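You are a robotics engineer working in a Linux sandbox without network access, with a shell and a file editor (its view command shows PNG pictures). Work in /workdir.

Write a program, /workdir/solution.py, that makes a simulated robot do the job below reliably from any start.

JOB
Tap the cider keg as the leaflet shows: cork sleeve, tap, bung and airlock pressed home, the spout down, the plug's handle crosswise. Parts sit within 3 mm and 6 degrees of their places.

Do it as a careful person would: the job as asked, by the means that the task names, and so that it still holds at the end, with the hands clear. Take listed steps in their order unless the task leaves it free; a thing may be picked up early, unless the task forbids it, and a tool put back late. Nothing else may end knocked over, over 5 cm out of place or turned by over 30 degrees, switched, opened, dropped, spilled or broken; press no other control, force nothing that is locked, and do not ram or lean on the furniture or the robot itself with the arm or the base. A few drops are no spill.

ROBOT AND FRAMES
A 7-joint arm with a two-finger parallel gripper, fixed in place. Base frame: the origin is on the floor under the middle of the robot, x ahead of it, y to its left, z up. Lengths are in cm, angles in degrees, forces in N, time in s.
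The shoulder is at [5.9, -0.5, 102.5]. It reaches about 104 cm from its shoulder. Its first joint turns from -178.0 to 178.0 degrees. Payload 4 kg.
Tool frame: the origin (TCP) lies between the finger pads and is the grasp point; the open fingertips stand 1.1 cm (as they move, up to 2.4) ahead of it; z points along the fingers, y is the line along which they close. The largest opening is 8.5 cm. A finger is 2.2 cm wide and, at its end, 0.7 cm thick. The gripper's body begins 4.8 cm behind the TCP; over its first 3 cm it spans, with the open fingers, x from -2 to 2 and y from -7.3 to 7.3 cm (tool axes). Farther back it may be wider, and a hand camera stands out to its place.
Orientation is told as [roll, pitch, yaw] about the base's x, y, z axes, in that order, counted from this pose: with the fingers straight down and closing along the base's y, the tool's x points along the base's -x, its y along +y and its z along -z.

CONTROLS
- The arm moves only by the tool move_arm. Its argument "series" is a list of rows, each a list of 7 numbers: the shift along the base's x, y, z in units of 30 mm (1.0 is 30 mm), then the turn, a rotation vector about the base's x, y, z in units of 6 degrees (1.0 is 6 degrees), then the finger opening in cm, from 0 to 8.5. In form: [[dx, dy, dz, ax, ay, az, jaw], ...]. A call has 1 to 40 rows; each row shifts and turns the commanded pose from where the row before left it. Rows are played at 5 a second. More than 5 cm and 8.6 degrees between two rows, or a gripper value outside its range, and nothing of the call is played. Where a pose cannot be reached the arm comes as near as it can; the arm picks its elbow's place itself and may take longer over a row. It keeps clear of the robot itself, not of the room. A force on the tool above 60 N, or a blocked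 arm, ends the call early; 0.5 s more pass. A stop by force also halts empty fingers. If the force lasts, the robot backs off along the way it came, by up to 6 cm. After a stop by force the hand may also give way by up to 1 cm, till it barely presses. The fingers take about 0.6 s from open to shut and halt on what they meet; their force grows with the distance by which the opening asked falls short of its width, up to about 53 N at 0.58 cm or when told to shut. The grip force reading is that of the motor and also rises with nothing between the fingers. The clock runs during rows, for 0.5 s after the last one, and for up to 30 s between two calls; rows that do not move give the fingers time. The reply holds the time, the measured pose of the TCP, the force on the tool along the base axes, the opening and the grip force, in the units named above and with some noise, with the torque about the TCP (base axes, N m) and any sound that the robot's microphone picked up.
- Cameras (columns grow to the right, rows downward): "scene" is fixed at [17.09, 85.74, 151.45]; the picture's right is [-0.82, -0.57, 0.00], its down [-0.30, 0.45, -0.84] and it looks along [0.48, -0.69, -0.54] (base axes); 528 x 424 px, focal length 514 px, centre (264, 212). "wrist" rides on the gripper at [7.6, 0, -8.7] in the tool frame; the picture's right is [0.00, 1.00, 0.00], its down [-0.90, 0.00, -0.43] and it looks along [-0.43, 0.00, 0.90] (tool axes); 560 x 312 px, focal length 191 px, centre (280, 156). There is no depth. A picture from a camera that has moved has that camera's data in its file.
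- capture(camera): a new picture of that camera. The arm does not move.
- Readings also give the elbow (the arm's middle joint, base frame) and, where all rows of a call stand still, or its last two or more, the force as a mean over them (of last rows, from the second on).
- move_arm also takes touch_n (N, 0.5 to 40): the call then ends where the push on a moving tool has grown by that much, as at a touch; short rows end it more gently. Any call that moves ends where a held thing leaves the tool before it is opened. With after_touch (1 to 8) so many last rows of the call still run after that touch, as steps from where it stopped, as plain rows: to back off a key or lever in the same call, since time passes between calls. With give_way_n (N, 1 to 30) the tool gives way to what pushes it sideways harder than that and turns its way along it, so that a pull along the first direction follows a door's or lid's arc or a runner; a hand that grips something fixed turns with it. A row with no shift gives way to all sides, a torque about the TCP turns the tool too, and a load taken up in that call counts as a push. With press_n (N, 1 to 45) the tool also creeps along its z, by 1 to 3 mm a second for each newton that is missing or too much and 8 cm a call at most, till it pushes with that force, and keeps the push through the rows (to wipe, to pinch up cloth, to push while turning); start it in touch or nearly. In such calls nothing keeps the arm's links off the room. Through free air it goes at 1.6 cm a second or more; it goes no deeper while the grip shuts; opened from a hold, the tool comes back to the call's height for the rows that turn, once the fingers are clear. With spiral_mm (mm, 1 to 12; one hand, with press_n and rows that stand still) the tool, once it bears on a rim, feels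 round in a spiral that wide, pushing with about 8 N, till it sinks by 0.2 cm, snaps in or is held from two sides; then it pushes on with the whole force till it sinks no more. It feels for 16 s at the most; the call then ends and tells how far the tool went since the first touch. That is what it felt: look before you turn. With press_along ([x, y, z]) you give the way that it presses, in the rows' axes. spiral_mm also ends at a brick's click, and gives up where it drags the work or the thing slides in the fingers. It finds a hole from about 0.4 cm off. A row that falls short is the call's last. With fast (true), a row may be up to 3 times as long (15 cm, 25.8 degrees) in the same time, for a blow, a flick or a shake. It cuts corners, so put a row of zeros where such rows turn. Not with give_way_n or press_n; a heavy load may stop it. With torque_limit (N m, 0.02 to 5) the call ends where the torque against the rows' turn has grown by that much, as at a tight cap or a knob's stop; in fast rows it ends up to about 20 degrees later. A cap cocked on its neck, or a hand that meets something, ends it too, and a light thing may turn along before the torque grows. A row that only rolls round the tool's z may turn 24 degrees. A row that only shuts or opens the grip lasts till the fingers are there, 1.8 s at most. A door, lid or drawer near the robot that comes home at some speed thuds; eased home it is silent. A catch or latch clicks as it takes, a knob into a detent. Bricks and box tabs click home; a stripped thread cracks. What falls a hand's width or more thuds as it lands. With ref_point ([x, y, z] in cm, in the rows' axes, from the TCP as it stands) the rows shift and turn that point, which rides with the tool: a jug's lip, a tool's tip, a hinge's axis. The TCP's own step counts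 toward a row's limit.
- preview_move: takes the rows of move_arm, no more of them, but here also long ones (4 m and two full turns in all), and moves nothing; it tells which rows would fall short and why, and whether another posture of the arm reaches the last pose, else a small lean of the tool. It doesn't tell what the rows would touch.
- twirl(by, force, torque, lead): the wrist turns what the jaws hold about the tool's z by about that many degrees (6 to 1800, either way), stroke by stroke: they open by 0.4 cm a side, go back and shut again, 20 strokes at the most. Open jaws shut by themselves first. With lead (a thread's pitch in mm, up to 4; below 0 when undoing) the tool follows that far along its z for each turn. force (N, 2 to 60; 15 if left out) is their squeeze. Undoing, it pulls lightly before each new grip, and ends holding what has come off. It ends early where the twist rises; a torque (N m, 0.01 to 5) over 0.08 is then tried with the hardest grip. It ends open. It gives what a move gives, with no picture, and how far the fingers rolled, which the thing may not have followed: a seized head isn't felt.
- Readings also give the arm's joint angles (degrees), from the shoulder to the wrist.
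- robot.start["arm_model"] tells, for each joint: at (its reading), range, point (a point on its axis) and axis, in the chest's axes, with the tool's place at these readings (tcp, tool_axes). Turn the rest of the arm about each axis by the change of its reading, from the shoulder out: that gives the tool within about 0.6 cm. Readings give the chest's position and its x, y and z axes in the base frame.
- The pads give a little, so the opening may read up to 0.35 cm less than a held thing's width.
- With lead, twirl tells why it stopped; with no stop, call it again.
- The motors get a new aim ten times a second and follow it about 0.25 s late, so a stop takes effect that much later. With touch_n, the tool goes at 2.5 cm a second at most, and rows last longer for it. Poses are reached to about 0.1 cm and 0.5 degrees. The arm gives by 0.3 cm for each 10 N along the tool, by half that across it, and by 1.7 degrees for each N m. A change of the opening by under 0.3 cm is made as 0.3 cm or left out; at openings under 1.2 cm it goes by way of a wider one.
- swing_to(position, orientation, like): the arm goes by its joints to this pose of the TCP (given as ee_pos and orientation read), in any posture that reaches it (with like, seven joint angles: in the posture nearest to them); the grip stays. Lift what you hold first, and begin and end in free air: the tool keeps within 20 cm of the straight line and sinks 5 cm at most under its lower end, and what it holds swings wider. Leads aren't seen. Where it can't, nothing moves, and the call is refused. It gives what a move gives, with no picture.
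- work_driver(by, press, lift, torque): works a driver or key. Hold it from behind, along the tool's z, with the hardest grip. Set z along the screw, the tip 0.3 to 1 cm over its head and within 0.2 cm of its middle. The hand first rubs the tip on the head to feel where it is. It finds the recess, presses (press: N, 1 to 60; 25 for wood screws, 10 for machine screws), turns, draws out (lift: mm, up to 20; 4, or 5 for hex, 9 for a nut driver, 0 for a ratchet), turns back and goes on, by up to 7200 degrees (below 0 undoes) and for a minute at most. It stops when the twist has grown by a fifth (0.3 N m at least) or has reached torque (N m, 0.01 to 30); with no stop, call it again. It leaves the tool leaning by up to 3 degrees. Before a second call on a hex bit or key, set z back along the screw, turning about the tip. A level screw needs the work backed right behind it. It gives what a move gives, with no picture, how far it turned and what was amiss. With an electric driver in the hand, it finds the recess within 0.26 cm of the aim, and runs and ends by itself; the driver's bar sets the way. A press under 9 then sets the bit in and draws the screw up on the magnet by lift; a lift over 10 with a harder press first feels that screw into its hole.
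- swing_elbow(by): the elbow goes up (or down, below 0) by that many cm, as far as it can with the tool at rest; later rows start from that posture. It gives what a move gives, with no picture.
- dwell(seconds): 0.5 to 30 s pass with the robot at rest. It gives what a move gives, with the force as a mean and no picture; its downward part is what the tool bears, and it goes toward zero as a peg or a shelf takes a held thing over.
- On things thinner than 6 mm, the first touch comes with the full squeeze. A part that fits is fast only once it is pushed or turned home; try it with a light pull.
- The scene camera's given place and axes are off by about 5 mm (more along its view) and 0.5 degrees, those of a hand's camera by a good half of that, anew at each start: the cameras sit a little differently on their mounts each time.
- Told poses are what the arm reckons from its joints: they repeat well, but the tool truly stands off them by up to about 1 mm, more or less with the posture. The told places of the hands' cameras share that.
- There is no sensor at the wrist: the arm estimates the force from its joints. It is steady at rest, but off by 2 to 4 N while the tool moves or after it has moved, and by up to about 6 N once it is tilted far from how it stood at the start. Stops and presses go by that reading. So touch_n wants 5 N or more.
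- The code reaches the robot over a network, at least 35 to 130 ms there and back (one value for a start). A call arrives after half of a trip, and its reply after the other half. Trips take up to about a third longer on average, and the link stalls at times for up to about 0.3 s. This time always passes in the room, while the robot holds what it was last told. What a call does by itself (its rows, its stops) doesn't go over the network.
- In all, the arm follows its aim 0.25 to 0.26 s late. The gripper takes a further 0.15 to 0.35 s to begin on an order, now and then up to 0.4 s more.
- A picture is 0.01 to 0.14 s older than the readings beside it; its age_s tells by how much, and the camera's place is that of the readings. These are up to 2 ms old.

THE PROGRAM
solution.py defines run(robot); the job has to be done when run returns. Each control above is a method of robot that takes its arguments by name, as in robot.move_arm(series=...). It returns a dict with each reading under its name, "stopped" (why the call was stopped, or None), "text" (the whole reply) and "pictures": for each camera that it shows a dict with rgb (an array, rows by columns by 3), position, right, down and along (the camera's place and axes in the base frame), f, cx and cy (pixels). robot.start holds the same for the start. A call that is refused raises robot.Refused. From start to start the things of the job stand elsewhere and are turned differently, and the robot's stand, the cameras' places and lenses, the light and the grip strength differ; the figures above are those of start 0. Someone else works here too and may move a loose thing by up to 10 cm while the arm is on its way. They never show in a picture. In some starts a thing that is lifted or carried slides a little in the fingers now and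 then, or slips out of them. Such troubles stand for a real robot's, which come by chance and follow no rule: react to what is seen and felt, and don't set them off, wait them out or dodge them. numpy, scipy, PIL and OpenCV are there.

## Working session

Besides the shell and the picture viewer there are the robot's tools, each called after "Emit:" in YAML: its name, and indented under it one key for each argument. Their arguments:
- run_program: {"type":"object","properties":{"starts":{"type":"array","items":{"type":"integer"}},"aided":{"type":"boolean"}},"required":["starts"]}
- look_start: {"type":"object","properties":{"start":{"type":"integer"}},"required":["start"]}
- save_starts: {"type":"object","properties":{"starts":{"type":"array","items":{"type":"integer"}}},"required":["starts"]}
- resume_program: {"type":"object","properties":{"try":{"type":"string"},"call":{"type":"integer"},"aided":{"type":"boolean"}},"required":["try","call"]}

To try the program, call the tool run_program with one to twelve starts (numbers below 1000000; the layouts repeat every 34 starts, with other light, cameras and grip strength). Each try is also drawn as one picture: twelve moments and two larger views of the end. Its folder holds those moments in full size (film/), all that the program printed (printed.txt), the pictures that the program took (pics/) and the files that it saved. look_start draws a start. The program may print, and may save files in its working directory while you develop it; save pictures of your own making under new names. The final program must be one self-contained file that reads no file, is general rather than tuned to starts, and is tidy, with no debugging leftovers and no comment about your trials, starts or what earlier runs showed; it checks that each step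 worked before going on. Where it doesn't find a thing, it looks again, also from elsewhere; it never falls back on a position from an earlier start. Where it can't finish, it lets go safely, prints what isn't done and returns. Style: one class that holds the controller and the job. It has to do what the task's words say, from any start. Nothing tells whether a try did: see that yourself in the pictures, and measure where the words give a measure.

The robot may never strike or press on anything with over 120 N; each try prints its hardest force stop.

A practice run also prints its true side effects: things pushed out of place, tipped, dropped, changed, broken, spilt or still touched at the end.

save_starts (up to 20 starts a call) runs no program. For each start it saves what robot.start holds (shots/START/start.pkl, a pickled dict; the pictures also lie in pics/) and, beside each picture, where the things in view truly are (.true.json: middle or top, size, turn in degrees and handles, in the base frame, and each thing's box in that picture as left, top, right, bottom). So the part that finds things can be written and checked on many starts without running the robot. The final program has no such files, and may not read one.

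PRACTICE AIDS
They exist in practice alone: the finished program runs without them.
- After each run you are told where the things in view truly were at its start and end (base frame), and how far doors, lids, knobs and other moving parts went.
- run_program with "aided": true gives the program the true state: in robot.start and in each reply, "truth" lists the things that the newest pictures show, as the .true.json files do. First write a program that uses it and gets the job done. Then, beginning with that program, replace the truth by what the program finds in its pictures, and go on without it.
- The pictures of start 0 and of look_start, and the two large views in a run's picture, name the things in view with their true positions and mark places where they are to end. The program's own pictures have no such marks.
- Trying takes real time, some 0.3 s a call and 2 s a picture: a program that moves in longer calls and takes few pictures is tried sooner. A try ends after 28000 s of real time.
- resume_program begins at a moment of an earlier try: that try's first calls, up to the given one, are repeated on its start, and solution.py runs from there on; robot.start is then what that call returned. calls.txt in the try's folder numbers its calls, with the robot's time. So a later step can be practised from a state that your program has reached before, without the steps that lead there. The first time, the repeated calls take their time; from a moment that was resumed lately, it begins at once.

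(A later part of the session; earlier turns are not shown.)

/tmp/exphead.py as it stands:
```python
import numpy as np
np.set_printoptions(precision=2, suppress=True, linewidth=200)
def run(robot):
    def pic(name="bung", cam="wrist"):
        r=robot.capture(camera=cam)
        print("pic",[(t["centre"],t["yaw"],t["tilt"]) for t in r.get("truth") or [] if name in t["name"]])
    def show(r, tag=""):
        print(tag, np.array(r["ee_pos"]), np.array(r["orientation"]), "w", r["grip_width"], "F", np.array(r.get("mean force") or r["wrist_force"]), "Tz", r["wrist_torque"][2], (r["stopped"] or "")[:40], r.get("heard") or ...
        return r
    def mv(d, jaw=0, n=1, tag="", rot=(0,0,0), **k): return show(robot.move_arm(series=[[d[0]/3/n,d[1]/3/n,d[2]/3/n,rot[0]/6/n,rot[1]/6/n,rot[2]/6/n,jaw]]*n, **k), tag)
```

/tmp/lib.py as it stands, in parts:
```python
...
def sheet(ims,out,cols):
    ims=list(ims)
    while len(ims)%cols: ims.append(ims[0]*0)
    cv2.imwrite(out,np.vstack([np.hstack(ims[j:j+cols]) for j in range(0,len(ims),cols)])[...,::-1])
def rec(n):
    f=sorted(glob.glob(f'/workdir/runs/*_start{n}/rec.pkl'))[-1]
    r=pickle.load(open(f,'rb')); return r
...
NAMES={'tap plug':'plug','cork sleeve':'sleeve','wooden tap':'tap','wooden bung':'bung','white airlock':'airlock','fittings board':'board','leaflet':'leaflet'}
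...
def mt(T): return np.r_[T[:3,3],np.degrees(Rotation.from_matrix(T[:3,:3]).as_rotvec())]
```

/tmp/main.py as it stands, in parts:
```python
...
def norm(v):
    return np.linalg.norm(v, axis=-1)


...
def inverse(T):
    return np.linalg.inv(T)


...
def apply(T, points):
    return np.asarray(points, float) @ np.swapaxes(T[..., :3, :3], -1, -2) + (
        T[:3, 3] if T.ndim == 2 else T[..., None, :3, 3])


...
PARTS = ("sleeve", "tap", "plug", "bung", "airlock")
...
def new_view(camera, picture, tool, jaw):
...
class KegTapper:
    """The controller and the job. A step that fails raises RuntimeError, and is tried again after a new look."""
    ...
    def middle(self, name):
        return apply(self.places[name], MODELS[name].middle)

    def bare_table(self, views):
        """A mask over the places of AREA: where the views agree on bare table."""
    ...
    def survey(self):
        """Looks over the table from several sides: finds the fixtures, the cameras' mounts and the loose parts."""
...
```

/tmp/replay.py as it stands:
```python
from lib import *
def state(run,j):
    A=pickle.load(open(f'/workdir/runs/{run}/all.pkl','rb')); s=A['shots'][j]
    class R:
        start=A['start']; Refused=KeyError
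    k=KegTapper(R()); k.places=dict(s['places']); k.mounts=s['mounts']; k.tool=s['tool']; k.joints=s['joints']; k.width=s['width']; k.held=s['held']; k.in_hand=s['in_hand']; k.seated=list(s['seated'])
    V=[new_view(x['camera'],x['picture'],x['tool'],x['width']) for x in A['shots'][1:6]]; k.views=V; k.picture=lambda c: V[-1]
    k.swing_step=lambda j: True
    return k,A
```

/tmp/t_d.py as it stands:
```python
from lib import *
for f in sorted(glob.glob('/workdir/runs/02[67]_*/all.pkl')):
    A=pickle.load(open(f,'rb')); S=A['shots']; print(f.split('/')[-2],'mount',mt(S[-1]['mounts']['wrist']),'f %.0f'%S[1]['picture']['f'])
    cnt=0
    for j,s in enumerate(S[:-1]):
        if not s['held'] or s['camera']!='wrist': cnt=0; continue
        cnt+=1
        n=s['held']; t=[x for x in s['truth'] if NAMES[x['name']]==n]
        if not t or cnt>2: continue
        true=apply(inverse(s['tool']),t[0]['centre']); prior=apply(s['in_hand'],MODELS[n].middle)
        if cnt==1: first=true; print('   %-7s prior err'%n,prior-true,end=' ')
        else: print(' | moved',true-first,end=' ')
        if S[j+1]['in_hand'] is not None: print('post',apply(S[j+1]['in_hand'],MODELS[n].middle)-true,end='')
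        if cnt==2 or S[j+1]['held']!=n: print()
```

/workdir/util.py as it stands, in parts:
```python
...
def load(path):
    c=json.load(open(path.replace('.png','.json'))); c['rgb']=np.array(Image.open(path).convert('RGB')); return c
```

View /tmp/o.png

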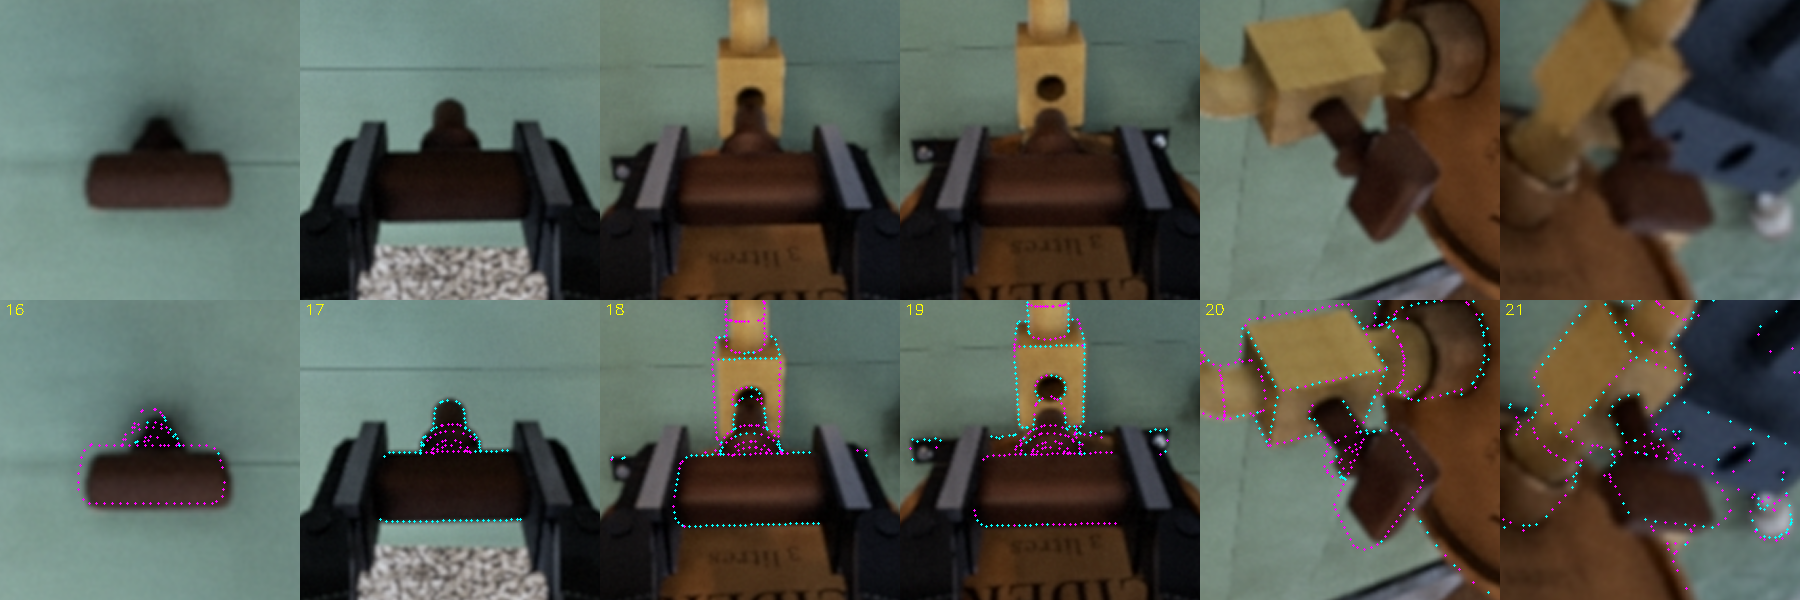

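```bash
cd /tmp && OMP_NUM_THREADS=1 python t_d.py | sed 's/prior err//; s/  */ /g' | cut -c1-150
```

```text
026_start0 mount [-0.06 -0.11 -0.24 -0.08 -0.04 -0.03] f 191
 sleeve [ 0.02 -0.03 -0.07] post [-0.07 0.03 -0. ] | moved [-0.01 0.03 0.1 ] post [ 0. -0.04 -0.13]
 tap [ 0.06 -0.05 -0.11] post [-0.07 0.06 -0. ] | moved [ 0. -0.07 0.05] post [-0.15 0.11 0. ]
 plug [-0.13 -0.06 0.05] post [ 0.09 0.03 -0.1 ] | moved [-0.04 -0.13 0.04] post [ 0.04 -0.01 -0.01]
 bung [ 0.01 0.04 -0.05] post [ 0.01 -0.01 0.05] | moved [ 0.06 -0.02 -0.03] post [ 0.08 -0.03 -0.17]
 airlock [ 0.07 0.08 -0.25] post [ 0.11 0.09 -0.18] | moved [0.07 0.04 0.1 ] post [ 0.09 0.05 -0.06]
026_start1 mount [ 0.5 0.11 0.21 -0.06 0.13 0.04] f 191
 sleeve [ 0.05 -0.18 -0.12] post [ 0.02 -0.23 0.06] | moved [ 0. -0.03 0.07] post [ 0.2 -0.19 -0.03]
 tap [ 0.18 -0.03 -0.22] post [ 0.06 -0.14 -0.03] | moved [-0.04 0. -0.03] post [ 0.11 -0.12 -0.03]
 plug [-0.27 -0.1 -0.59] post [-0. -0.06 -0.39]
 plug [-0.07 0.06 -0.24] post [ 0.08 0.07 -0.3 ]
 plug [ 0.01 0.07 -0.13] post [-0. 0.17 -0.08] | moved [-0.08 -0.04 0.01] post [0.2 0.04 0. ]
 plug [ 0.16 0.07 -0.16] post [ 0.15 0.05 -0.18] | moved [-0.12 0.11 0.4 ] post [ 0.3 -0.17 -0.23]
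 plug [-0.01 0.05 -0.19] post [ 0.1 -0. -0.18] | moved [ 0.06 -0.05 -0.06] post [ 0.18 0.11 -0.11]
 plug [ 0.11 0.08 -0.06] post [ 0.24 0.08 -0.15] | moved [-0.08 0.17 0.04] post [ 0.31 -0.2 -0.31]
 bung [ 0.01 0.08 -0. ] post [0.05 0.19 0.14] | moved [ 0.11 0.03 -0.07] post [ 0.08 0.21 -0.06]
 airlock [-0.1 0.02 -0.1 ] post [-0.13 0.03 -0.06] | moved [-0.09 0.08 -0.03] post [ 0.11 -0.1 -0.24]
026_start41 mount [ 0.02 0.03 0.51 0.09 -0.26 0.15] f 191
 sleeve [ 0.19 0.05 -0.43] post [ 0.03 -0.04 -0.14] | moved [ 0.01 -0.05 0. ] post [ 0.13 -0.02 -0.24]
 tap [ 0.26 0.03 -0.59] post [ 0.07 -0. -0.13] | moved [-0.07 -0. -0.03] post [0.03 0.04 0.01]
 plug [ 0.05 0.03 -0.11] post [-0.01 -0.08 -0.15] | moved [-0.07 0.08 0.02] post [-0.09 0.01 0.19]
 plug [-0.1 0.09 0.31] post [-0.09 0.09 0.09]
 plug [ 0.13 -0.05 -0.06] post [-0. -0.07 0.03] | moved [-0.02 -0.01 0.05] post [-0.07 -0.07 0.01]
 plug [ 0.14 -0.15 -0.03] post [-0.03 -0.15 0. ] | moved [-0.07 -0.24 -0.09] post [ 0.02 0.19 -0.01]
 plug [-0.03 0.03 0.23] post [-0.01 0.15 -0.06] | moved [0.02 0.1 0.09] post [ 0.27 0.01 -0.18]
 bung [-0.04 0.1 -0.01] post [-0.03 0.02 -0.06] | moved [-0.01 0.01 -0.02] post [ 0.14 0.07 -0.2 ]
 airlock [ 0.03 0.09 -0.26] post [ 0.02 0.01 -0.01] | moved [ 0.06 -0.04 0.09] post [-0.21 0.13 0.31]
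026_start42 mount [-0.15 0.12 -0.33 -0.02 0.13 -0.22] f 191
 sleeve [0.02 0.02 0.34] post [0.12 0.04 0.07] sleeve prior err [-0.01 0.1 0.02] post [-0.1 0.07 0.2 ]
 sleeve [-0.21 -0.03 -0.07] post [-0.14 -0.04 0.13] | moved [-0.16 -0.01 -0.41] post [ 0.09 -0.08 0.05]
 tap [ 0.26 -0.02 -0.28] post [ 0.09 -0.07 -0.01] | moved [ 0.04 -0.07 -0.05] post [ 0.03 -0.06 0.06]
 plug [-0.19 -0. 0.08] post [-0.05 0.03 -0.05] | moved [-0.12 0.02 0.48] post [ 0.29 -0.09 -0.28]
 bung [-0.1 0.04 0.04] post [-0.17 0.11 0.19] | moved [ 0.02 0.02 -0.22] post [-0.01 0.13 0.02]
 airlock [-0.04 -0.13 -0.17] post [-0.14 -0.16 0.07] | moved [-0.07 -0.15 0.1 ] post [-0.15 0.01 0.14]
027_start36 mount [ 0.27 -0.09 -0.01 0.47 -0.33 -0.04] f 191
 sleeve [ 0.4 0.13 -0.27] post [-0.08 0.25 0.25] | moved [ 0.02 -0.02 0.05] post [ 0.22 0.16 -0.26]
 tap [ 0.34 0.02 -0.6 ] post [ 0.13 0.13 -0.1 ] | moved [-0.01 0.01 0.02] post [-0.02 0.1 -0.07]
 plug [-0.28 -0.04 0.15] post [-0.54 -0.04 0.44] | moved [-0.07 0.01 -0.05] post [-0.22 -0.11 0.01]
 bung [-0.38 0.04 0.3 ] post [-0.38 0.12 0.23] | moved [-0.02 0.09 -0.01] post [ 0.07 0.06 -0.32]
 bung [ 0.02 0.01 -0.29] post [-0.17 0.16 0. ]
 bung [-0.2 0.04 0.2 ] post [-0.18 0.21 0.17] | moved [0.06 0.11 0.04] post [-0.15 0.04 -0.06]
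 airlock [ 0.2 -0.09 -0.52] post [ 0.22 -0.05 -0.23] | moved [ 0.06 -0.1 -0.05] post [-0.33 0.2 0.36]
027_start39 mount [-0.06 0.03 -0.2 0.53 0.01 -0.14] f 191
 sleeve [ 0.17 0.08 -0.41] post [-0.14 0.09 0.02] | moved [-0.04 -0.06 0.03] post [-0.05 0.16 -0.12]
 tap [ 0.12 0.05 -0.42] post [ 0.05 0.18 -0.11] | moved [ 0.01 0.05 -0. ] post [-0.08 0.13 -0.02]
 plug [-0.19 -0.02 0.14] post [-0.15 -0.04 -0.15] | moved [-0.03 0.03 0.1 ] post [-0.1 -0.2 0.03]
 bung [ 0.02 -0.04 -0.21] post [-0.04 -0.11 -0.02] | moved [ 0.08 -0.06 -0.06] post [ 0.05 0.08 -0.15]
 airlock [ 0.26 -0. 0.07] post [ 0.1 -0. -0.01] | moved [0. 0.07 0.02] post [-0.05 -0.04 0.24]
027_start45 mount [-0.16 0.28 0.06 -0.22 -0.03 -0.07] f 191
 sleeve [-0.09 0. -0.04] post [ 0.14 -0.03 0.01] | moved [-0.04 0.06 0.12] post [ 0.11 -0.06 -0.19]
 tap [ 0.14 -0.07 -0.16] post [ 0.1 -0.05 -0.04] | moved [-0.03 -0.05 -0.03] post [ 0.07 -0.01 0.01]
 plug [ 0.07 0.06 -0.07] post [ 0.2 -0.08 -0.15] | moved [0.02 0.06 0.53] post [ 0.33 -0.01 -0.27]
 bung [ 0.08 -0. -0.15] post [-0.11 -0.01 0.07] | moved [ 0.01 -0.06 -0.01] post [ 0.07 0.06 -0.17]
 airlock [-0.04 0.05 -0.01] post [-0.09 0.06 0.2 ] | moved [ 0.09 0. -0.09] post [-0.24 0.09 0.6 ]
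027_start50 mount [ 0.16 0.23 0.37 -0.15 0.35 0.02] f 191
 sleeve [ 0.1 -0.06 -0.22] post [ 0.08 -0.2 -0.03] | moved [ 0.04 -0. -0.11] post [ 0.01 -0.12 -0.01]
 tap [ 0.13 -0.06 -0.17] post [ 0.08 -0.18 -0.01] | moved [ 0.03 -0.08 0.06] post [-0.05 -0.12 -0.01]
 plug [-0.01 0.07 -0.45] post [-0.1 0.17 -0.19] | moved [-0.4 0.13 0.2 ] post [-0.14 -0.02 -0.13]
 plug [ 0.03 0.07 -0.23] post [-0.06 0.13 0.13] | moved [-0.11 -0.01 -0.05] post [ 0.07 0.19 -0.03]
 plug [ 0.06 -0. -0.03] post [ 0.26 -0.01 -0.14]
 plug [ 0.1 0.02 -0.05] post [ 0.05 -0.06 -0.07] | moved [0.26 0.04 0.3 ] post [ 0.34 0.04 -0.43]
 bung [-0.03 -0.02 0.23] post [-0.16 -0.14 0.11] | moved [ 0.02 -0.08 -0.64] post [0.14 0.06 0.06]
 airlock [-0.04 0.02 -0.08] post [ 0.03 0.1 -0.08] | moved [-0.09 0.08 0.19] post [ 0.07 -0.12 -0.12]
027_start51 mount [-0.15 -0. 0.65 0.05 -0.01 -0.11] f 191
 sleeve [ 0.22 -0.05 -0.07] post [-0.24 0.14 0.31] | moved [-0.01 0.06 0.01] post [-0. 0.06 -0.03]
 tap [ 0.39 0.16 -0.7 ] post [ 0.09 0.18 -0.03] | moved [-0.03 0.04 -0.05] post [-0.03 0.15 0. ]
 plug [-0.3 0. 0.38] post [-0.41 0.03 0.22] | moved [-0.1 -0.01 0.08] post [0.13 0.12 0.1 ]
027_start52 mount [ 0.44 -0.25 0.14 0.26 -0.11 0.07] f 191
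 sleeve [-0. -0.05 -0.05] post [-0.01 0.06 -0.01] | moved [-0.07 -0.05 -0.01] post [ 0.08 0.07 -0.09]
 tap [ 0.05 -0.01 0.03] post [-0.01 0.12 0.06] | moved [-0.02 -0.01 0.03] post [-0.03 0.14 0.09]
 plug [ 0.01 -0.02 -0.09] post [ 0.06 -0.01 -0. ] | moved [ 0.06 -0.04 0.03] post [0.24 0.02 0.08]
 plug [ 0.15 -0.01 -0.12] post [ 0.25 -0.09 -0.15] | moved [ 0.13 -0.02 0.01] post [ 0.01 -0.09 -0.06]
 bung [-0.04 0.02 0.02] post [-0.03 -0.11 0.06] | moved [-0.06 0.02 0.02] post [-0.03 -0.04 -0.07]
 airlock [ 0.11 -0.02 -0.24] post [ 0.22 -0.09 -0.1 ] | moved [ 0.02 -0.02 0.05] post [ 0.09 -0.08 0.02]
027_start53 mount [ 0.01 0.15 0.21 -0.12 -0.07 -0.31] f 191
 sleeve [-0.12 0.09 -0.23] post [-0.17 0.07 -0.06]
027_start56 mount [ 0.03 -0.2 -0.68 0.06 -0.12 -0.37] f 191
 sleeve [ 0.15 -0.09 -0.36] post [-0.05 0.13 0.12] | moved [-0.02 0. -0.06] post [ 0.22 0.07 -0.07]
 tap [ 0.35 0. -0.55] post [ 0.11 0.08 -0.05] | moved [ 0. -0.08 -0.04] post [ 0.02 0.12 -0. ]
 plug [-0.21 -0.03 0.33] post [-0.14 0.31 0.03] | moved [-0.03 -0.03 -0.01] post [0.02 0.13 0.05]
 bung [-0.11 -0. -0.08] post [-0.05 0.02 0.08] | moved [-0.05 0.01 0.01] post [0.1 0.28 0.24]
 airlock [0.05 0.21 0.02] post [0.15 0.16 0.05] | moved [ 0.02 -0.01 -0. ] post [-0.15 0.08 0.22]
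027_start57 mount [-0.23 0.08 0.21 -0.39 0.07 -0.18] f 191
 sleeve [ 0.23 -0.03 0.19] post [ 0.12 -0.12 0.09] | moved [-0.08 -0. 0.09] post [ 0.22 -0.19 -0.09]
 tap [ 0.27 0.04 -0.27] post [ 0.18 -0.04 -0.04]027_start58 mount [ 0.22 -0.12 0.04 0.29 -0.37 -0.1 ] f 191
 sleeve [-0.09 -0.06 -0.1 ] post [-0.16 0.07 0.11] | moved [-0.03 0.02 -0.04] post [-0.08 -0.05 0.02]
 tap [ 0.07 -0.1 -0.06] post [-0.07 -0.02 0.04] | moved [-0. -0.07 -0.03] post [-0.08 0.07 0.14]
 plug [-0.1 -0.03 0.24] post [-0.09 0.09 0.07] | moved [-0.13 0.02 0.08] post [ 0.09 -0.02 -0.08]
 plug [ 0.09 -0.07 -0.12] post [ 0.07 -0.1 -0.02] | moved [ 0.04 -0.07 0.01] post [ 0.08 -0.04 0.22]
 bung [-0.04 0.08 0.02] post [0.13 0.04 0. ] | moved [-0.03 0.04 0.02] post [ 0.14 -0.04 -0.09]
 airlock [ 0.22 0.05 -0.19] post [ 0.23 0.15 -0.17] | moved [-0.01 0.02 -0.09] post [ 0.19 -0.07 -0.05]
027_start62 mount [-0.32 0.12 -0.03 -0.45 0.25 0.04] f 191
 sleeve [ 0.02 -0. -0.19] post [ 0.16 -0. -0.09] | moved [ 0.07 -0.04 -0.07] post [ 0.07 -0.02 -0.06]
 tap [ 0.09 -0.04 -0.21] post [ 0.08 -0. -0.04] | moved [ 0.08 -0.02 0.02] post [-0.06 0.02 0.05]
 plug [ 0.12 -0.08 0.05] post [ 0.23 -0.13 -0.13] | moved [ 0.06 -0.1 0.05] post [ 0.1 -0.13 -0.15]
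 bung [ 0.18 -0.08 -0.14] post [ 0.2 -0.09 -0.24] | moved [ 0.16 -0.1 -0.02] post [ 0.03 -0.14 -0.03]
 bung [ 0.01 0.04 -0.14] post [ 0.04 -0.05 -0. ]
027_start63 mount [-0.32 -0.39 0.25 -0.07 0.11 -0.36] f 191
 sleeve [ 0.04 -0.14 -0.3 ] post [-0.13 -0.09 0.13] | moved [-0.02 -0.03 -0.15] post [-0.16 -0.02 0.24]
 tap [ 0.02 -0.12 -0.22] post [-0.01 -0.05 -0.08] | moved [-0.04 -0.01 0.01] post [-0. 0.03 -0.07]
 plug [-0.16 -0.05 0.08] post [-0.07 -0.04 -0.02] | moved [-0.01 0.03 -0.08] post [-0.2 -0.04 0.38]
 bung [ 0.03 -0.11 -0.25] post [ 0.11 -0.17 -0.02] | moved [-0.07 -0.07 -0.01] post [-0.02 -0.08 0.12]
 airlock [-0.07 -0.05 -0.28] post [-0. -0.08 -0.18] | moved [-0.06 0.03 -0.27] post [ 0.16 -0.08 -0.01]
```

```bash
cd /tmp && cat > t_h.py <<'E'
from lib import *
for n in PARTS:
  print('\n'+n,end=' ')
  for f in sorted(glob.glob('/workdir/runs/02[67]_*/all.pkl')):
    A=pickle.load(open(f,'rb')); S=A['shots']; cnt=0
    for j,s in enumerate(S[:-1]):
        if s['held']!=n or s['camera']!='wrist': cnt=0; continue
        cnt+=1; t=[x for x in s['truth'] if NAMES[x['name']]==n]
        if not t or cnt>2 or S[j+1]['in_hand'] is None: continue
        tl=lambda T: np.degrees(np.arccos(T[2,2]))
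        true=apply(inverse(s['tool']),t[0]['centre'])
        if cnt==1: first=true; print('|',f.split('start')[-1][:2].strip('/')+':',end=' ')
        print('%s%.0f>%.0f(%d)'%('SLID ' if norm(true-first)>.3 else '',tl(s['tool']@s['in_hand']),tl(s['tool']@S[j+1]['in_hand']),t[0]['tilt']),end=' ')
E
OMP_NUM_THREADS=1 python t_h.py
```

```text
sleeve | 0: 90>85(87) 90>89(93) | 1: 90>87(90) 90>89(92) | 41: 89>86(90) 90>91(94) | 42: 89>89(93) | 42: 0>1(4) | 42: 5>6(5) SLID 90>94(97) | 36: 88>88(90) 90>91(92) | 39: 90>88(90) 90>90(92) | 45: 91>87(90) 90>90(93) | 50: 90>86(89) 90>90(92) | 51: 88>93(95) 90>90(91) | 52: 89>86(89) 90>90(93) | 53: 89>87(90) | 56: 88>87(90) 90>89(92) | 57: 88>88(92) 90>90(92) | 58: 89>87(90) 90>90(93) | 62: 90>85(88) 90>90(93) | 63: 89>89(90) 90>90(88) 
tap | 0: 90>89(90) 90>90(90) | 1: 90>90(90) 89>90(89) | 41: 90>90(90) 89>90(89) | 42: 90>90(90) 91>92(91) | 36: 90>89(90) 90>92(91) | 39: 90>90(90) 90>91(90) | 45: 90>91(90) 89>90(89) | 50: 90>90(90) 89>90(90) | 51: 91>90(89) 89>90(89) | 52: 90>90(90) 90>90(90) | 56: 91>90(90) 89>90(89) | 57: 90>87(87) | 58: 91>91(91) 91>91(91) | 62: 90>89(90) 90>91(91) | 63: 90>91(90) 89>88(88) 
plug | 0: 0>1(0) 0>1(1) | 1: 95>94(92) | 1: 100>100(100) | 1: 102>102(101) 0>1(1) | 1: 0>0(0) SLID 0>1(0) | 1: 100>100(100) 0>1(1) | 1: 0>1(1) 0>1(0) | 41: 64>66(64) 2>3(4) | 41: 90>89(90) | 41: 93>99(98) 95>95(94) | 41: 95>100(100) 0>0(0) | 41: 0>0(1) 3>2(3) | 42: 1>1(1) SLID 0>0(1) | 36: 1>1(0) 2>5(2) | 39: 1>2(1) 1>1(0) | 45: 1>2(2) SLID 1>1(1) | 50: 0>4(0) SLID 0>13(6) | 50: 64>64(64) 0>1(1) | 50: 0>0(0) | 50: 103>105(101) SLID 1>6(7) | 51: 2>2(2) 3>5(3) | 52: nan>2(0) 0>0(1) | 52: 1>1(0) 0>2(1) | 56: 1>1(2) 2>1(2) | 58: 0>0(0) 0>2(0) | 58: 0>0(1) 0>1(1) | 62: 1>0(0) 1>1(0) | 63: 1>0(0) 2>5(1) 
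bung | 0: 0>1(0) 0>1(1) | 1: 1>1(0) 0>1(1) | 41: 1>2(1) 0>1(1) | 42: 1>1(0) 0>1(1) | 36: 4>4(3) 0>1(1) | 36: 0>0(1) | 36: 4>1(1) 0>2(1) | 39: 89>90(90) 0>1(1) | 45: 1>1(1) 0>0(1) | 50: 2>2(0) SLID 0>1(1) | 52: 1>2(0) 0>1(2) | 56: 1>1(0) 0>0(1) | 58: 3>1(0) 0>1(1) | 62: 70>71(69) 90>85(85) | 62: 90>92(90) | 63: 88>90(90) 0>0(0) 
airlock | 0: 89>87(88) 1>1(2) | 1: 89>88(89) 1>2(3) | 41: 92>94(92) 0>2(2) | 42: 89>88(88) 0>3(1) | 36: 91>89(88) 1>4(1) | 39: 88>89(88) 0>1(1) | 45: 89>84(88) 1>4(4) | 50: 88>88(88) 0>0(0) | 52: 88>87(88) 0>0(1) | 56: 91>90(88) 1>2(2) | 58: 89>87(88) 1>1(2) | 63: 89>88(88) 2>2(2) /tmp/t_h.py:10: RuntimeWarning: invalid value encountered in arccos
  tl=lambda T: np.degrees(np.arccos(T[2,2]))
```

```bash
cd /workdir && cat src/[a-d]_*.py /tmp/exphead.py > solution.py && cat >> solution.py <<'E'
    import re
    show(robot.start); pic("plug")
    r=robot.move_arm(series=[[0]*7]*3,press_n=18,spiral_mm=7,press_along=[0,0,-1]); show(r,"spiral")
    pic("plug")
    for rot in ((0,4,0),(0,-8,0),(0,4,0),(4,0,0),(-8,0,0),(4,0,0)):
        r=mv((0,0,0),0,8,"wig",rot,press_n=24,press_along=[0,0,-1],ref_point=[0,0,84.9-r["ee_pos"][2]]); pic("plug")
E
echo ok
```

```text
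ok
```

Emit:
resume_program:
  try: "027_start51"
  call: 128
  aided: true

```text
start 51: the program ran to its end; ended at 266 s after 15 calls; force stops 0; side effects: keg key is still touched; picture: runs/032_start51/film.png
truly, at the start (base frame, cm): tap plug middle [42.3, 56.9, 76.5], turned 91.0 degrees; cork sleeve middle [38.5, 42.5, 76.4], turned -94.0 degrees; wooden tap middle [38.5, 32.5, 78.1], turned -94.0 degrees; wooden bung middle [55.4, 38.9, 75.7], turned 165.0 degrees; white airlock middle [51.9, 50.1, 75.6], turned -44.0 degrees
truly, at the end (base frame, cm): tap plug middle [38.0, 12.9, 85.5], turned -90.0 degrees; cork sleeve middle [43.9, 13.0, 84.0], turned -90.0 degrees; wooden tap middle [38.9, 13.0, 83.5], turned -90.0 degrees; wooden bung middle [55.4, 38.9, 75.7], turned 165.0 degrees; white airlock middle [51.9, 50.1, 75.6], turned -44.0 degrees; fittings board middle [40.4, 36.4, 75.7], turned -95.0 degrees
 [38.06 12.75 90.29] [ 2.9 -3.  -0.7] w 4.0 F [ 1.3 -1.2 -0.8] Tz -0.17  
pic [([37.9, 12.8, 88.7], -89.0, 6)]
spiral [37.94 12.71 88.53] [ 4.6 -2.4 -0.6] w 4.0 F [-0.79  0.43  8.6 ] Tz -0.2 stopped in row 3: it sank and bears agai 
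pic [([37.8, 12.8, 86.9], -89.0, 7)]
wig [38.21 12.7  88.11] [ 4.8  1.8 -0.8] w 4.0 F [-3.8  0.6 21.5] Tz -0.23  
pic [([37.9, 12.8, 86.5], -90.0, 5)]
wig [37.94 12.74 87.99] [ 4.8 -6.  -0.4] w 3.96 F [-0.3  1.6 22.3] Tz -0.12  
pic [([37.8, 12.8, 86.4], -89.0, 6)]
wig [38.14 12.77 87.91] [ 4.6 -2.6 -0.9] w 3.96 F [-1.7 -0.1 25.9] Tz -0.12  
pic [([37.9, 12.9, 86.3], -90.0, 4)]
wig [38.16 12.75 87.8 ] [ 7.3 -2.8 -0.5] w 4.04 F [ 1.7  5.4 21.6] Tz -0.32  
pic [([37.9, 12.8, 86.3], -90.0, 5)]
wig [38.2  12.95 87.01] [ 1.  -2.7 -0.5] w 3.96 F [ 0.7  0.8 14.7] Tz -0.34  
pic [([38.0, 12.9, 85.6], -90.0, 1)]
wig [38.19 12.85 86.92] [ 3.8 -2.5 -0.4] w 3.96 F [-0.3  3.6 22.2] Tz -0.3  
pic [([38.0, 12.9, 85.5], -90.0, 3)]
```

```bash
cd /tmp && ls -t *.py | head -30; cat t_parts.py 2>/dev/null | head -40; grep -l "parts.pkl" *.py; grep -l "cal.pkl" *.py
```

```text
main.py
t_h.py
t_g.py
t_f.py
t_e.py
show.py
t_d.py
brief.py
t_c.py
t_b.py
t_a.py
replay.py
forces.py
t_l1.py
t_plan.py
t_cnt.py
t_why.py
t_see.py
t.py
exphead.py
solution_keep.py
exp1.py
t_tab.py
t53.py
t_v.py
t_part.py
t_cal.py
lib.py
t_scene.py
t_pole.py
t_part.py
t_plan.py
t_cal.py
t_part.py
t_plan.py
t_tab.py
```

```bash
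cd /workdir/runs && for r in 027_start50 027_start52 027_start56 027_start36; do OMP_NUM_THREADS=1 python /tmp/brief.py $r | cut -c1-200 | grep -v "^fit \(sleeve\|tap\)"; done
```

```text
===== 027_start50
fit plug @107 t216 | w1.1 o2.5 c2.0 z [ 0.15  0.21 -0.97] rests 37 [0. 0. 1.] 
   < pick False cpu 0.1
   > find plug @123 t249 | w1.1 o2.5 c2.0 z [ 0.12  0.23 -0.97] rests 37 [0. 0. 1.] 
   < pick False cpu 0.1
   > find plug @146 t296 | w1.1 o2.5 c2.0 z [ 0.14  0.21 -0.97] rests 37 [0. 0. 1.] 
   < pick False cpu 0.1
   > find plug @167 t337 | w1.1 o2.5 c2.0 z [ 0.13  0.22 -0.97] rests 37 [0. 0. 1.] 
   < pick False cpu 0.2
   > find plug @190 t384 | w1.1 o2.5 c2.0 z [ 0.36  0.6  -0.71] rests 37 [0. 0. 1.] 
   < pick False cpu 0.1
   > find plug @217 t438 | w1.1 o2.5 c2.0 z [ 0.13  0.22 -0.97] rests 37 [0. 0. 1.] 
   < pick False cpu 0.1
   > find plug @237 t479 | w1.1 o2.5 c2.0 z [ 0.13  0.21 -0.97] rests 37 [0. 0. 1.] 
   < pick False cpu 0.3
   > find plug @261 t532 | w1.1 o2.5 c2.0 z [ 0.38  0.6  -0.71] rests 37 [0. 0. 1.] 
   < pick False cpu 0.1
   RAISE the plug could not be taken
   > find plug @289 t594 | w1.1 o2.5 c2.0 z [ 0.14  0.21 -0.97] rests 37 [0. 0. 1.] 
   < pick False cpu 0.1
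   > find plug @310 t634 | w1.1 o2.5 c2.0 z [ 0.13  0.22 -0.97] rests 37 [0. 0. 1.] 
   < pick False cpu 0.2
   > find plug @333 t684 | w1.1 o2.5 c2.4 z [ 0.47  0.72 -0.5 ] rests 37 [0. 0. 1.] 
   in hand plug shift [-0.08  0.1   0.25] turn [-0.06 -4.45  0.29] err [ 0.02 -0.27  0.01]
   > lay_down @359 t738
   in hand plug shift [-0.44 -0.06  0.26] turn [ -0.19 -13.15   0.8 ] err [-0.17  0.06 -0.07] | w4.0 o5.3 c0.0 z [-0. -0. -1.]  
   < pick False cpu 0.1
   > find plug @381 t784 | w1.1 o2.5 c2.2 z [ 0.74 -0.13 -0.66] rests 37 [0. 0. 1.] 
   in hand plug shift [-0.1   0.06  0.36] turn [ 0.78 -0.05 -0.18] err [ 0.03 -0.14 -0.13]
   > lay_down @414 t856 | w4.0 o5.3 c0.0 z [-0.11 -0.24 -0.97]  
     #439 w0.00 f [0.7 0.2 0.3] the held thing left the tool; the commanded pose i thud
   RAISE the plug has slipped out of the fingers
   > start_afresh @439 t907
   > find plug @466 t947 | w4.0 o5.3 c0.4 z [-0.04  0.21 -0.98]  
   in hand plug shift [ 0.55  0.15 -0.06] turn [0.46 5.75 0.34] err [-0.44 -0.05  0.32]
fit bung @560 t1112 | w4.0 o5.4 c2.6 z [-0.    0.03 -1.  ]  
   in hand bung shift [ 0.33  0.11 -0.69] turn [-0.05  0.81  0.05] err [ 0.08 -0.13 -0.05]
fit airlock @632 t1242 | w3.3 o4.7 c0.4 z [ 0.29  0.03 -0.96]  
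   refusal: it found no way there; nothing moved
   refusal: it found no way there; nothing moved
   refusal: it found no way there; nothing moved
   refusal: it found no way there; nothing moved
end ['> withdraw @737 t1445']

===== 027_start52
fit plug @100 t202 | w1.1 o2.5 c2.0 z [ 0.09 -0.49 -0.87] rests 37 [0. 0. 1.] 
   < pick False cpu 0.3
   > find plug @115 t230 | w1.1 o2.5 c2.0 z [ 0.08 -0.5  -0.86] rests 37 [0. 0. 1.] 
   < pick False cpu 0.3
   > find plug @142 t277 | w1.1 o2.5 c3.3 z [ 0.09 -0.49 -0.87] rests 37 [0. 0. 1.] 
   > lay_down @168 t322
   refusal: it found no way there; nothing moved
   refusal: it found no way there; nothing moved | w4.0 o5.3 c0.0 z [ 0.24  0.07 -0.97]  
fit bung @232 t426 | w4.0 o5.4 c2.6 z [-0.01 -0.   -1.  ]  
fit airlock @288 t522 | w3.3 o4.7 c2.1 z [-0.19  0.13 -0.97]  
end ['> withdraw @378 t706']

===== 027_start56
   in hand sleeve shift [-0.2   0.21  0.48] turn [-0.36  1.3  -1.32] err [ 0.07  0.14 -0.1 ]
   in hand tap shift [-0.24  0.08  0.5 ] turn [0.8  0.83 0.62] err [-0.11  0.07  0.05]
fit plug @102 t208 | w4.0 o5.3 c0.0 z [ 0.01 -0.   -1.  ]  
fit bung @156 t295 | w4.0 o5.4 c2.6 z [ 0.02 -0.02 -1.  ]  
   RAISE the arm has fallen short
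   > start_afresh @168 t321
   > find bung @191 t353
   RAISE the bung is not to be seen
   > start_afresh @239 t435
   > find bung @257 t464
   RAISE the bung is not to be seen
   > start_afresh @306 t548
   > find bung @324 t578
   RAISE the bung is not to be seen
   > start_afresh @390 t706 | w4.0 o5.4 c2.6 z [-0.02 -0.01 -1.  ]  
fit airlock @480 t876 | w3.3 o4.0 c5.2 z [-0.15 -0.28 -0.95]  
   in hand airlock shift [ 0.1  -0.06  0.03] turn [ 0.55  0.12 -4.47] err [-0.06 -0.21  0.02]
end ['> withdraw @562 t1019']

===== 027_start36
   in hand sleeve shift [-0.49  0.12  0.52] turn [0.12 0.55 0.47] err [ 0.12  0.24 -0.24]
   in hand sleeve shift [ 0.33 -0.11 -0.45] turn [ 0.02 -0.94  0.14] err [-0.29  0.23  0.08]
   in hand tap shift [-0.21  0.11  0.5 ] turn [ 0.83  1.31 -0.28] err [-0.16  0.12  0.06]
fit plug @108 t215 | w4.0 o5.3 c0.0 z [ 0.27 -0.06 -0.96]  
   in hand plug shift [ 0.25 -0.06 -0.47] turn [ 0.17 -3.49  0.48] err [-0.21  0.11 -0.07]
fit bung @155 t293 | w4.0 o5.4 c2.6 z [ 0.06  0.01 -1.  ]  
   in hand bung shift [ 0.43  0.03 -0.56] turn [-0.5   1.   -0.02] err [ 0.   -0.09  0.32]
   RAISE the bung does not go into its hole
   > start_afresh @307 t499
   > lay_down @308 t501
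   > find bung @346 t556 | w4.0 o5.4 c2.5 z [-0.17  0.4  -0.9 ]  
   < pick False cpu 0.1
   > find bung @368 t601 | w4.0 o5.4 c2.6 z [ 0.06  0.04 -1.  ]  
   in hand bung shift [ 0.02  0.17 -0.02] turn [ 0.25  4.5  -0.04] err [-0.04  0.28 -0.16]
fit airlock @450 t736 | w3.3 o4.7 c0.4 z [ 0.28 -0.02 -0.96]  
   in hand airlock shift [-0.49  0.16  0.53] turn [ 0.02 -4.76 -0.21] err [-0.19  0.37  0.31]
end ['> withdraw @591 t964']
```

```bash
cd /tmp && cat t_part.py t_cal.py; cd /workdir/runs; grep -n "fit plug" -A12 027_start50/log.txt | cut -c1-160;  grep -n "fit plug" -A12 027_start52/log.txt | cut -c1-160; grep -n "fit bung" -A50 027_start56/log.txt | cut -c1-150 | grep -v "search_fix"
```

```text
from lib import *
from multiprocessing import Pool
CAL=pickle.load(open('/tmp/cal.pkl','rb'))
def one(n,dbg=False):
    if CAL[n] is None: return f"{n} no data",None
    r=rec(n); k=KegTapper(Record(start=r['start'])); V=views_of(r); tr=truth_of(r); t0=time.time()
    k.places,k.mounts=CAL[n]; k.places=dict(k.places); out=[]
    area=grid(np.arange(10,110,.75),np.arange(-100,100,.75),[0]); area=area[norm(area[:,:2]-k.places['board'][:2,3])<40]
    for name in ('tap','sleeve','bung','airlock','plug'):
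        if dbg: print(name,tr[name])
        T,q=k.search_part(name,V[2:6]+V[:1],area)
        if T is None: out.append(name+' NONE'); continue
        k.places.update({name:T} if q>.55 else {})
        e=apply(T,MODELS[name].middle)-tr[name]['centre']; tilt=np.degrees(np.arccos(T[2,2]))
        out.append(f"{name[:3]} {norm(e):.2f} t{tilt:.0f}/{tr[name]['tilt']} q{q:.2f}"+(' !!' if norm(e)>.4 or abs(tilt-tr[name]['tilt'])>10 else ''))
    return f"{n} {time.time()-t0:.0f}s "+' | '.join(out),k.places
if __name__=='__main__':
    if len(sys.argv)>1: print(one(int(sys.argv[1]),True)[0]); sys.exit()
    with Pool(2) as p: out=p.map(one,range(34,68),1)
    for o in out: print(o[0])
    pickle.dump({n:o[1] for n,o in zip(range(34,68),out)},open('/tmp/parts.pkl','wb'))
from lib import *
from multiprocessing import Pool
def one(n):
    r=rec(n); k=KegTapper(Record(start=r['start'])); V=views_of(r); tr=truth_of(r); t0=time.time()
    if len(V)<5: return f"{n} no data",None
    for name in FIXTURES: k.places[name],q=k.search_fixture(name,V[:1],area_of(k))
    W=V[2:6]; A=area_of(k)
    for name in ('board','keg'):
        near=A[norm(A[:,:2]-k.places[name][:2,3])<5]
        k.places[name],q=k.search_fixture(name,W,near)
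    flatm=freedom((1,1,0),(0,0,3))
    slack=dict(keg=flatm,board=flatm,wrist=freedom(.3,.3))
    k.places,k.mounts,sup=fit_edges(W,k.places,k.mounts,slack,(4,3,2,2,1.5))
    slack.update(scene=freedom((.5,.5,1),.5),leaflet=freedom((2,2,0),(0,0,5)))
    k.places,k.mounts,sup=fit_edges(V[:6],k.places,k.mounts,dict(scene=slack['scene'],leaflet=slack['leaflet'],keg=flatm*1e-3,board=flatm*1e-3),(10,7,5,3))
    k.places,k.mounts,sup=fit_edges(V[:6],k.places,k.mounts,slack,(3,2,2,1.5))
    b=flat(k.places['board']); tb=tr['board']
    e=np.r_[b[:2]-tb['centre'][:2],(b[3]-tb['yaw']-90+180)%360-180]
    return f"{n} {time.time()-t0:.1f}s board err {e} keg {flat(k.places['keg'])} wr {mt(k.mounts['wrist'])} sc {mt(k.mounts['scene'])} "+' '.join('%.2f'%sup[x] for x in FIXTURES),(k.places,k.mounts)
if __name__=='__main__':
    with Pool(2) as p: out=p.map(one,range(34,68))
    for o in out: print(o[0])
    pickle.dump({n:o[1] for n,o in zip(range(34,68),out)},open('/tmp/cal.pkl','wb'))
109:> fit plug @107 t216
110-  > put_in plug @107 t216
111-    > fetch plug @107 t216
112-      #108 picture scene no 16
113-      plan plug w1.1 o2.5 c2.0 z [ 0.15  0.21 -0.97] rests 37 [0. 0. 1.] cpu 6
114-      > pick plug @108 t216
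115-        #116 picture wrist no 17
116-        #117 [44.88 67.49 84.39] w2.43 f [-2.08 -0.51 -1.4 ]   
117-        #118 [45.6  68.23 80.57] w2.43 f [-0.9 -1.   0.1]   
118-        #119 [45.77 68.7  78.7 ] w2.43 f [-1.9  0.1  0.2]   
119-        #120 [45.77 68.7  78.7 ] w1.89 f [-1.84  0.1   0.48]   
120-        #121 [45.77 68.7  78.7 ] w1.89 f [-1.75  0.1   0.57]   
121-        #122 [45.77 68.7  78.7 ] w2.43 f [-1.82  0.09  0.45]   
106:> fit plug @100 t202
107-  > put_in plug @100 t202
108-    > fetch plug @100 t202
109-      #101 picture scene no 16
110-      plan plug w1.1 o2.5 c2.0 z [ 0.09 -0.49 -0.87] rests 37 [0. 0. 1.] cpu 6
111-      > pick plug @101 t202
112-        #108 picture wrist no 17
113-        #109 [51.58 -4.04 83.69] w2.43 f [ 0.8  -0.5   0.95]   
114-        #110 [51.75 -5.93 80.29] w2.43 f [ 1.6 -0.5  0.6]   
115-        #111 [52.11 -6.88 78.66] w2.43 f [ 1.1 -1.3  2.6]   
116-        #112 [52.11 -6.85 78.67] w1.86 f [ 0.5  -1.41  2.45]   
117-        #113 [52.11 -6.85 78.67] w1.86 f [ 0.49 -1.41  2.46]   
118-        #114 [52.11 -6.85 78.67] w2.43 f [ 0.49 -1.38  2.46]   
156:> fit bung @156 t295
157-  > put_in bung @156 t295
158-    > fetch bung @156 t295
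159-      plan bung w4.0 o5.4 c2.6 z [ 0.02 -0.02 -1.  ] rests 0 [] cpu 8
160-      > pick bung @156 t295
161-        #163 picture wrist no 21
162-        #164 [51.67 32.29 84.4 ] w5.41 f [-0.14 -0.66  0.67]   
163-        #165 [51.55 32.19 80.48] w5.41 f [-0.8 -0.5  1.5]   
164-        #166 [51.71 32.09 78.78] w5.43 f [-2.  -1.   7.6]   
165-        #167 [51.82 32.18 78.74] w5.49 f [-0.2 -1.9 11. ]   
166-        #168 [51.5  31.83 77.94] w5.56 f [ 0.9 -2.4  5.4]   
167-        RAISE the arm has fallen short
168-      RAISE the arm has fallen short
169-    RAISE the arm has fallen short
170-  > start_afresh @168 t321
171-    > back_off @168 t321
172-      > ease @168 t321
173-        #169 [51.57 31.82 78.06] w5.51 f [ 1.4 -2.1  3.8]   
174-      #170 [51.43 31.97 80.97] w5.41 f [ 1.3 -0.5  0.5]   
175-    > survey @170 t324
176-      #171 [51.44 31.99 80.89] w8.53 f [ 1.39 -0.5   0.96]   
177-      #172 picture scene no 22
178-      #177 picture wrist no 23
179-      #180 picture wrist no 24
180-      #184 picture wrist no 25
181-      #190 picture wrist no 26
182-      #191 picture scene no 27
185-      > search_part bung @191 t353
186-      < search_part (<[80.9   8.82 76.4 ] z[0.71 0.71 0.  ] y[-0.71  0.71  0.  ]>, 0.12) cpu 3.1
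187-      > search_part airlock @191 t353
188-      < search_part (None, 0) cpu 0.0
189-  > put_in bung @191 t353
190-    > fetch bung @191 t353
191-      > find bung @191 t353
192-        #195 picture wrist no 28
193-        #196 picture scene no 29
194-        > search_part bung @196 t363
195-        < search_part (<[82.21  9.67 76.4 ] z[-0.97 -0.26  0.  ] y[ 0.26 -0.97  0.  ]>, 0.12) cpu 1.3
196-        #200 picture wrist no 30
197-        #201 picture scene no 31
198-        > search_part bung @201 t370
199-        < search_part (<[ 78.13 -55.62  76.17] z[ 0.83  0.55 -0.09] y[-0.55  0.83 -0.04]>, 0.26) cpu 1.9
200-        #207 picture wrist no 32
201-        #208 picture scene no 33
202-        > search_part bung @208 t381
203-        < search_part (<[50.97  5.2  77.25] z[-0.   -0.92 -0.38] y[ 1.   -0.04  0.09]>, 0.37) cpu 2.4
204-        #217 picture wrist no 34
205-        #218 picture scene no 35
206-        > search_part bung @218 t404
```

```bash
cd /tmp && cat > t_i.py <<'E'
from replay import *
k,A=state('027_start56',28); S=A['shots']
V=[new_view(x['camera'],x['picture'],x['tool'],x['width']) for x in S[23:28]]
m=k.bare_table(V); m0=k.bare_table(k.views)
print([(t['name'],t['centre'],t['tilt']) for t in S[21]['truth']+S[25]['truth'] if 'bung' in t['name']], k.places.keys(), S[21]['places']['bung'][:3,3], mt(S[28]['mounts']['wrist']), mt(S[21]['mounts']['wrist']))
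ims=[cv2.resize(x['picture']['rgb'],(560,312)) for x in S[21:28]]+[cv2.resize(np.dstack([x*255]*3),(560,312)) for x in (m,m0)]
sheet(ims,'/tmp/o.png',3)
E
OMP_NUM_THREADS=1 python t_i.py
```

```text
[('wooden bung', [51.8, 32.3, 75.7], 0), ('wooden bung', [52.4, 37.6, 75.7], 0)] dict_keys(['keg', 'board', 'leaflet', 'tap', 'sleeve', 'plug']) [51.85 32.16 75.48] [-0.01 -0.21 -0.71  0.04 -0.09 -0.1 ] [ 0.2  -0.15 -0.72  0.08 -0.38 -0.13]
```

View /tmp/o.png

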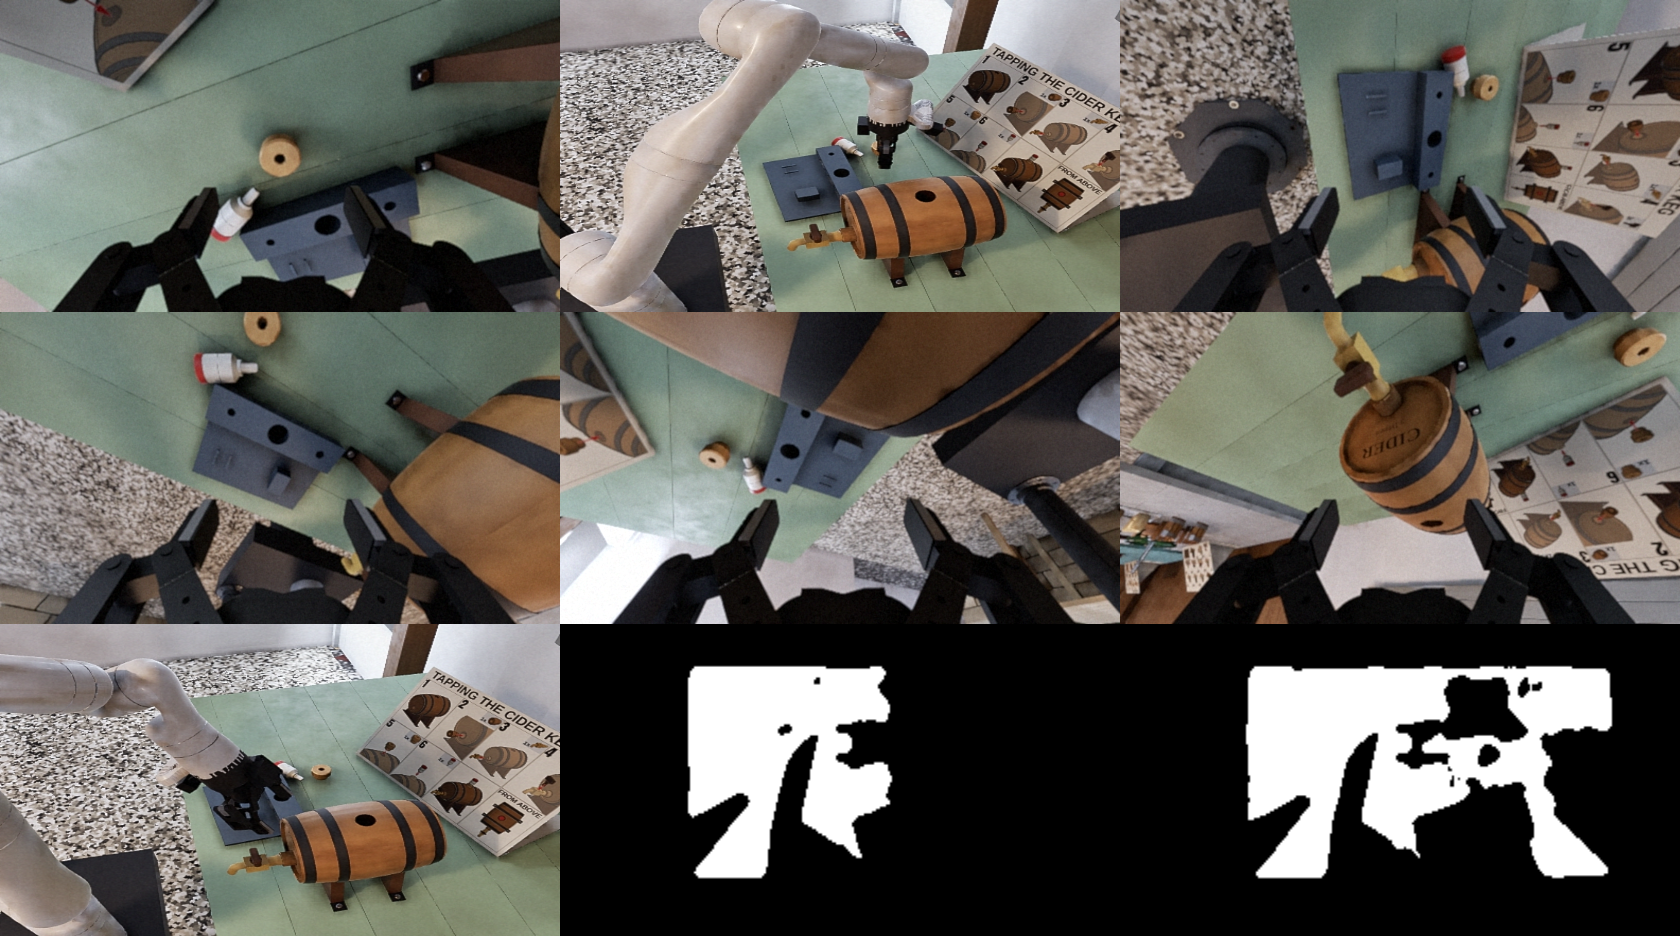

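```bash
cd /workdir && cp -r src src_v3 && cd /tmp && cat > t_survey.py <<'E'
from lib import *
from multiprocessing import Pool
def one(f):
    A=pickle.load(open(f,'rb')); S=A['shots']
    if f.endswith('rec.pkl'):
        if len(S)<6: return f"{f} no data",None,None
        first,W,last=S[0],S[2:6],S[0]
    else: first,W,last=S[0],S[1:5],S[5]
    tr={NAMES[t['name']]:t for s in [first,*W] for t in s['truth'] or []}
    nv=lambda s:new_view(s['camera'],s['picture'],s['tool'],s['width'])
    k=KegTapper(Record(start=A['start'])); q=[nv(s) for s in W]; p=[nv(first),nv(last)]
    k.look_at=lambda *a:q.pop(0); k.picture=lambda c:p.pop(0); k.grip=lambda j:None
    Q={}; sp=k.search_part
    def spy(n,*a):
        r=sp(n,*a); Q[n]=r[1]; return r
    k.search_part=spy; t0=time.time()
    try: k.survey()
    except Exception as e: return f"{f} FAIL {e!r}",None,None
    out=[]; E={}
    for n in ('board',)+PARTS:
        if n not in k.places: out.append(f"{n} MISSING q{Q[n]:.2f}"); continue
        if n not in tr: continue
        e=k.middle(n)-tr[n]['centre']; tilt=np.degrees(np.arccos(np.clip(k.places[n][2,2],-1,1))); E[n]=np.r_[e,Q.get(n,1),tilt-tr[n].get('tilt',0)]
        if norm(e)>.4 or abs(E[n][4])>8 or E[n][3]<.62: out.append(f"{n} {e} t{tilt:.0f}/{tr[n].get('tilt')} q{E[n][3]:.2f}")
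    return (f.split('/')[-2]+' '+' | '.join(out) if out else ''),E,(k.places,k.mounts)
if __name__=='__main__':
    F=[sorted(glob.glob(f'/workdir/runs/*_start{n}/rec.pkl'))[-1] for n in range(34,68)]+sorted(glob.glob('/workdir/runs/02[67]_*/all.pkl'))
    if sys.argv[1:]: F=sorted(glob.glob(f'/workdir/runs/{sys.argv[1]}/all.pkl'))
    with Pool(2) as p: R=p.map(one,F,1)
    for r in R: r[0] and print(r[0])
    for n in ('board',)+PARTS:
        a=np.array([r[1][n] for r in R if r[1] and n in r[1]]); print('%-8s'%n,len(a),'mean',a.mean(0),'sd',a.std(0),'minq %.2f'%a[:,3].min())
E
time OMP_NUM_THREADS=1 python t_survey.py
```

```text
Still running in the background as job /tmp/bash_jobs.1000/f9cc966fda04 (pid 6671).
```

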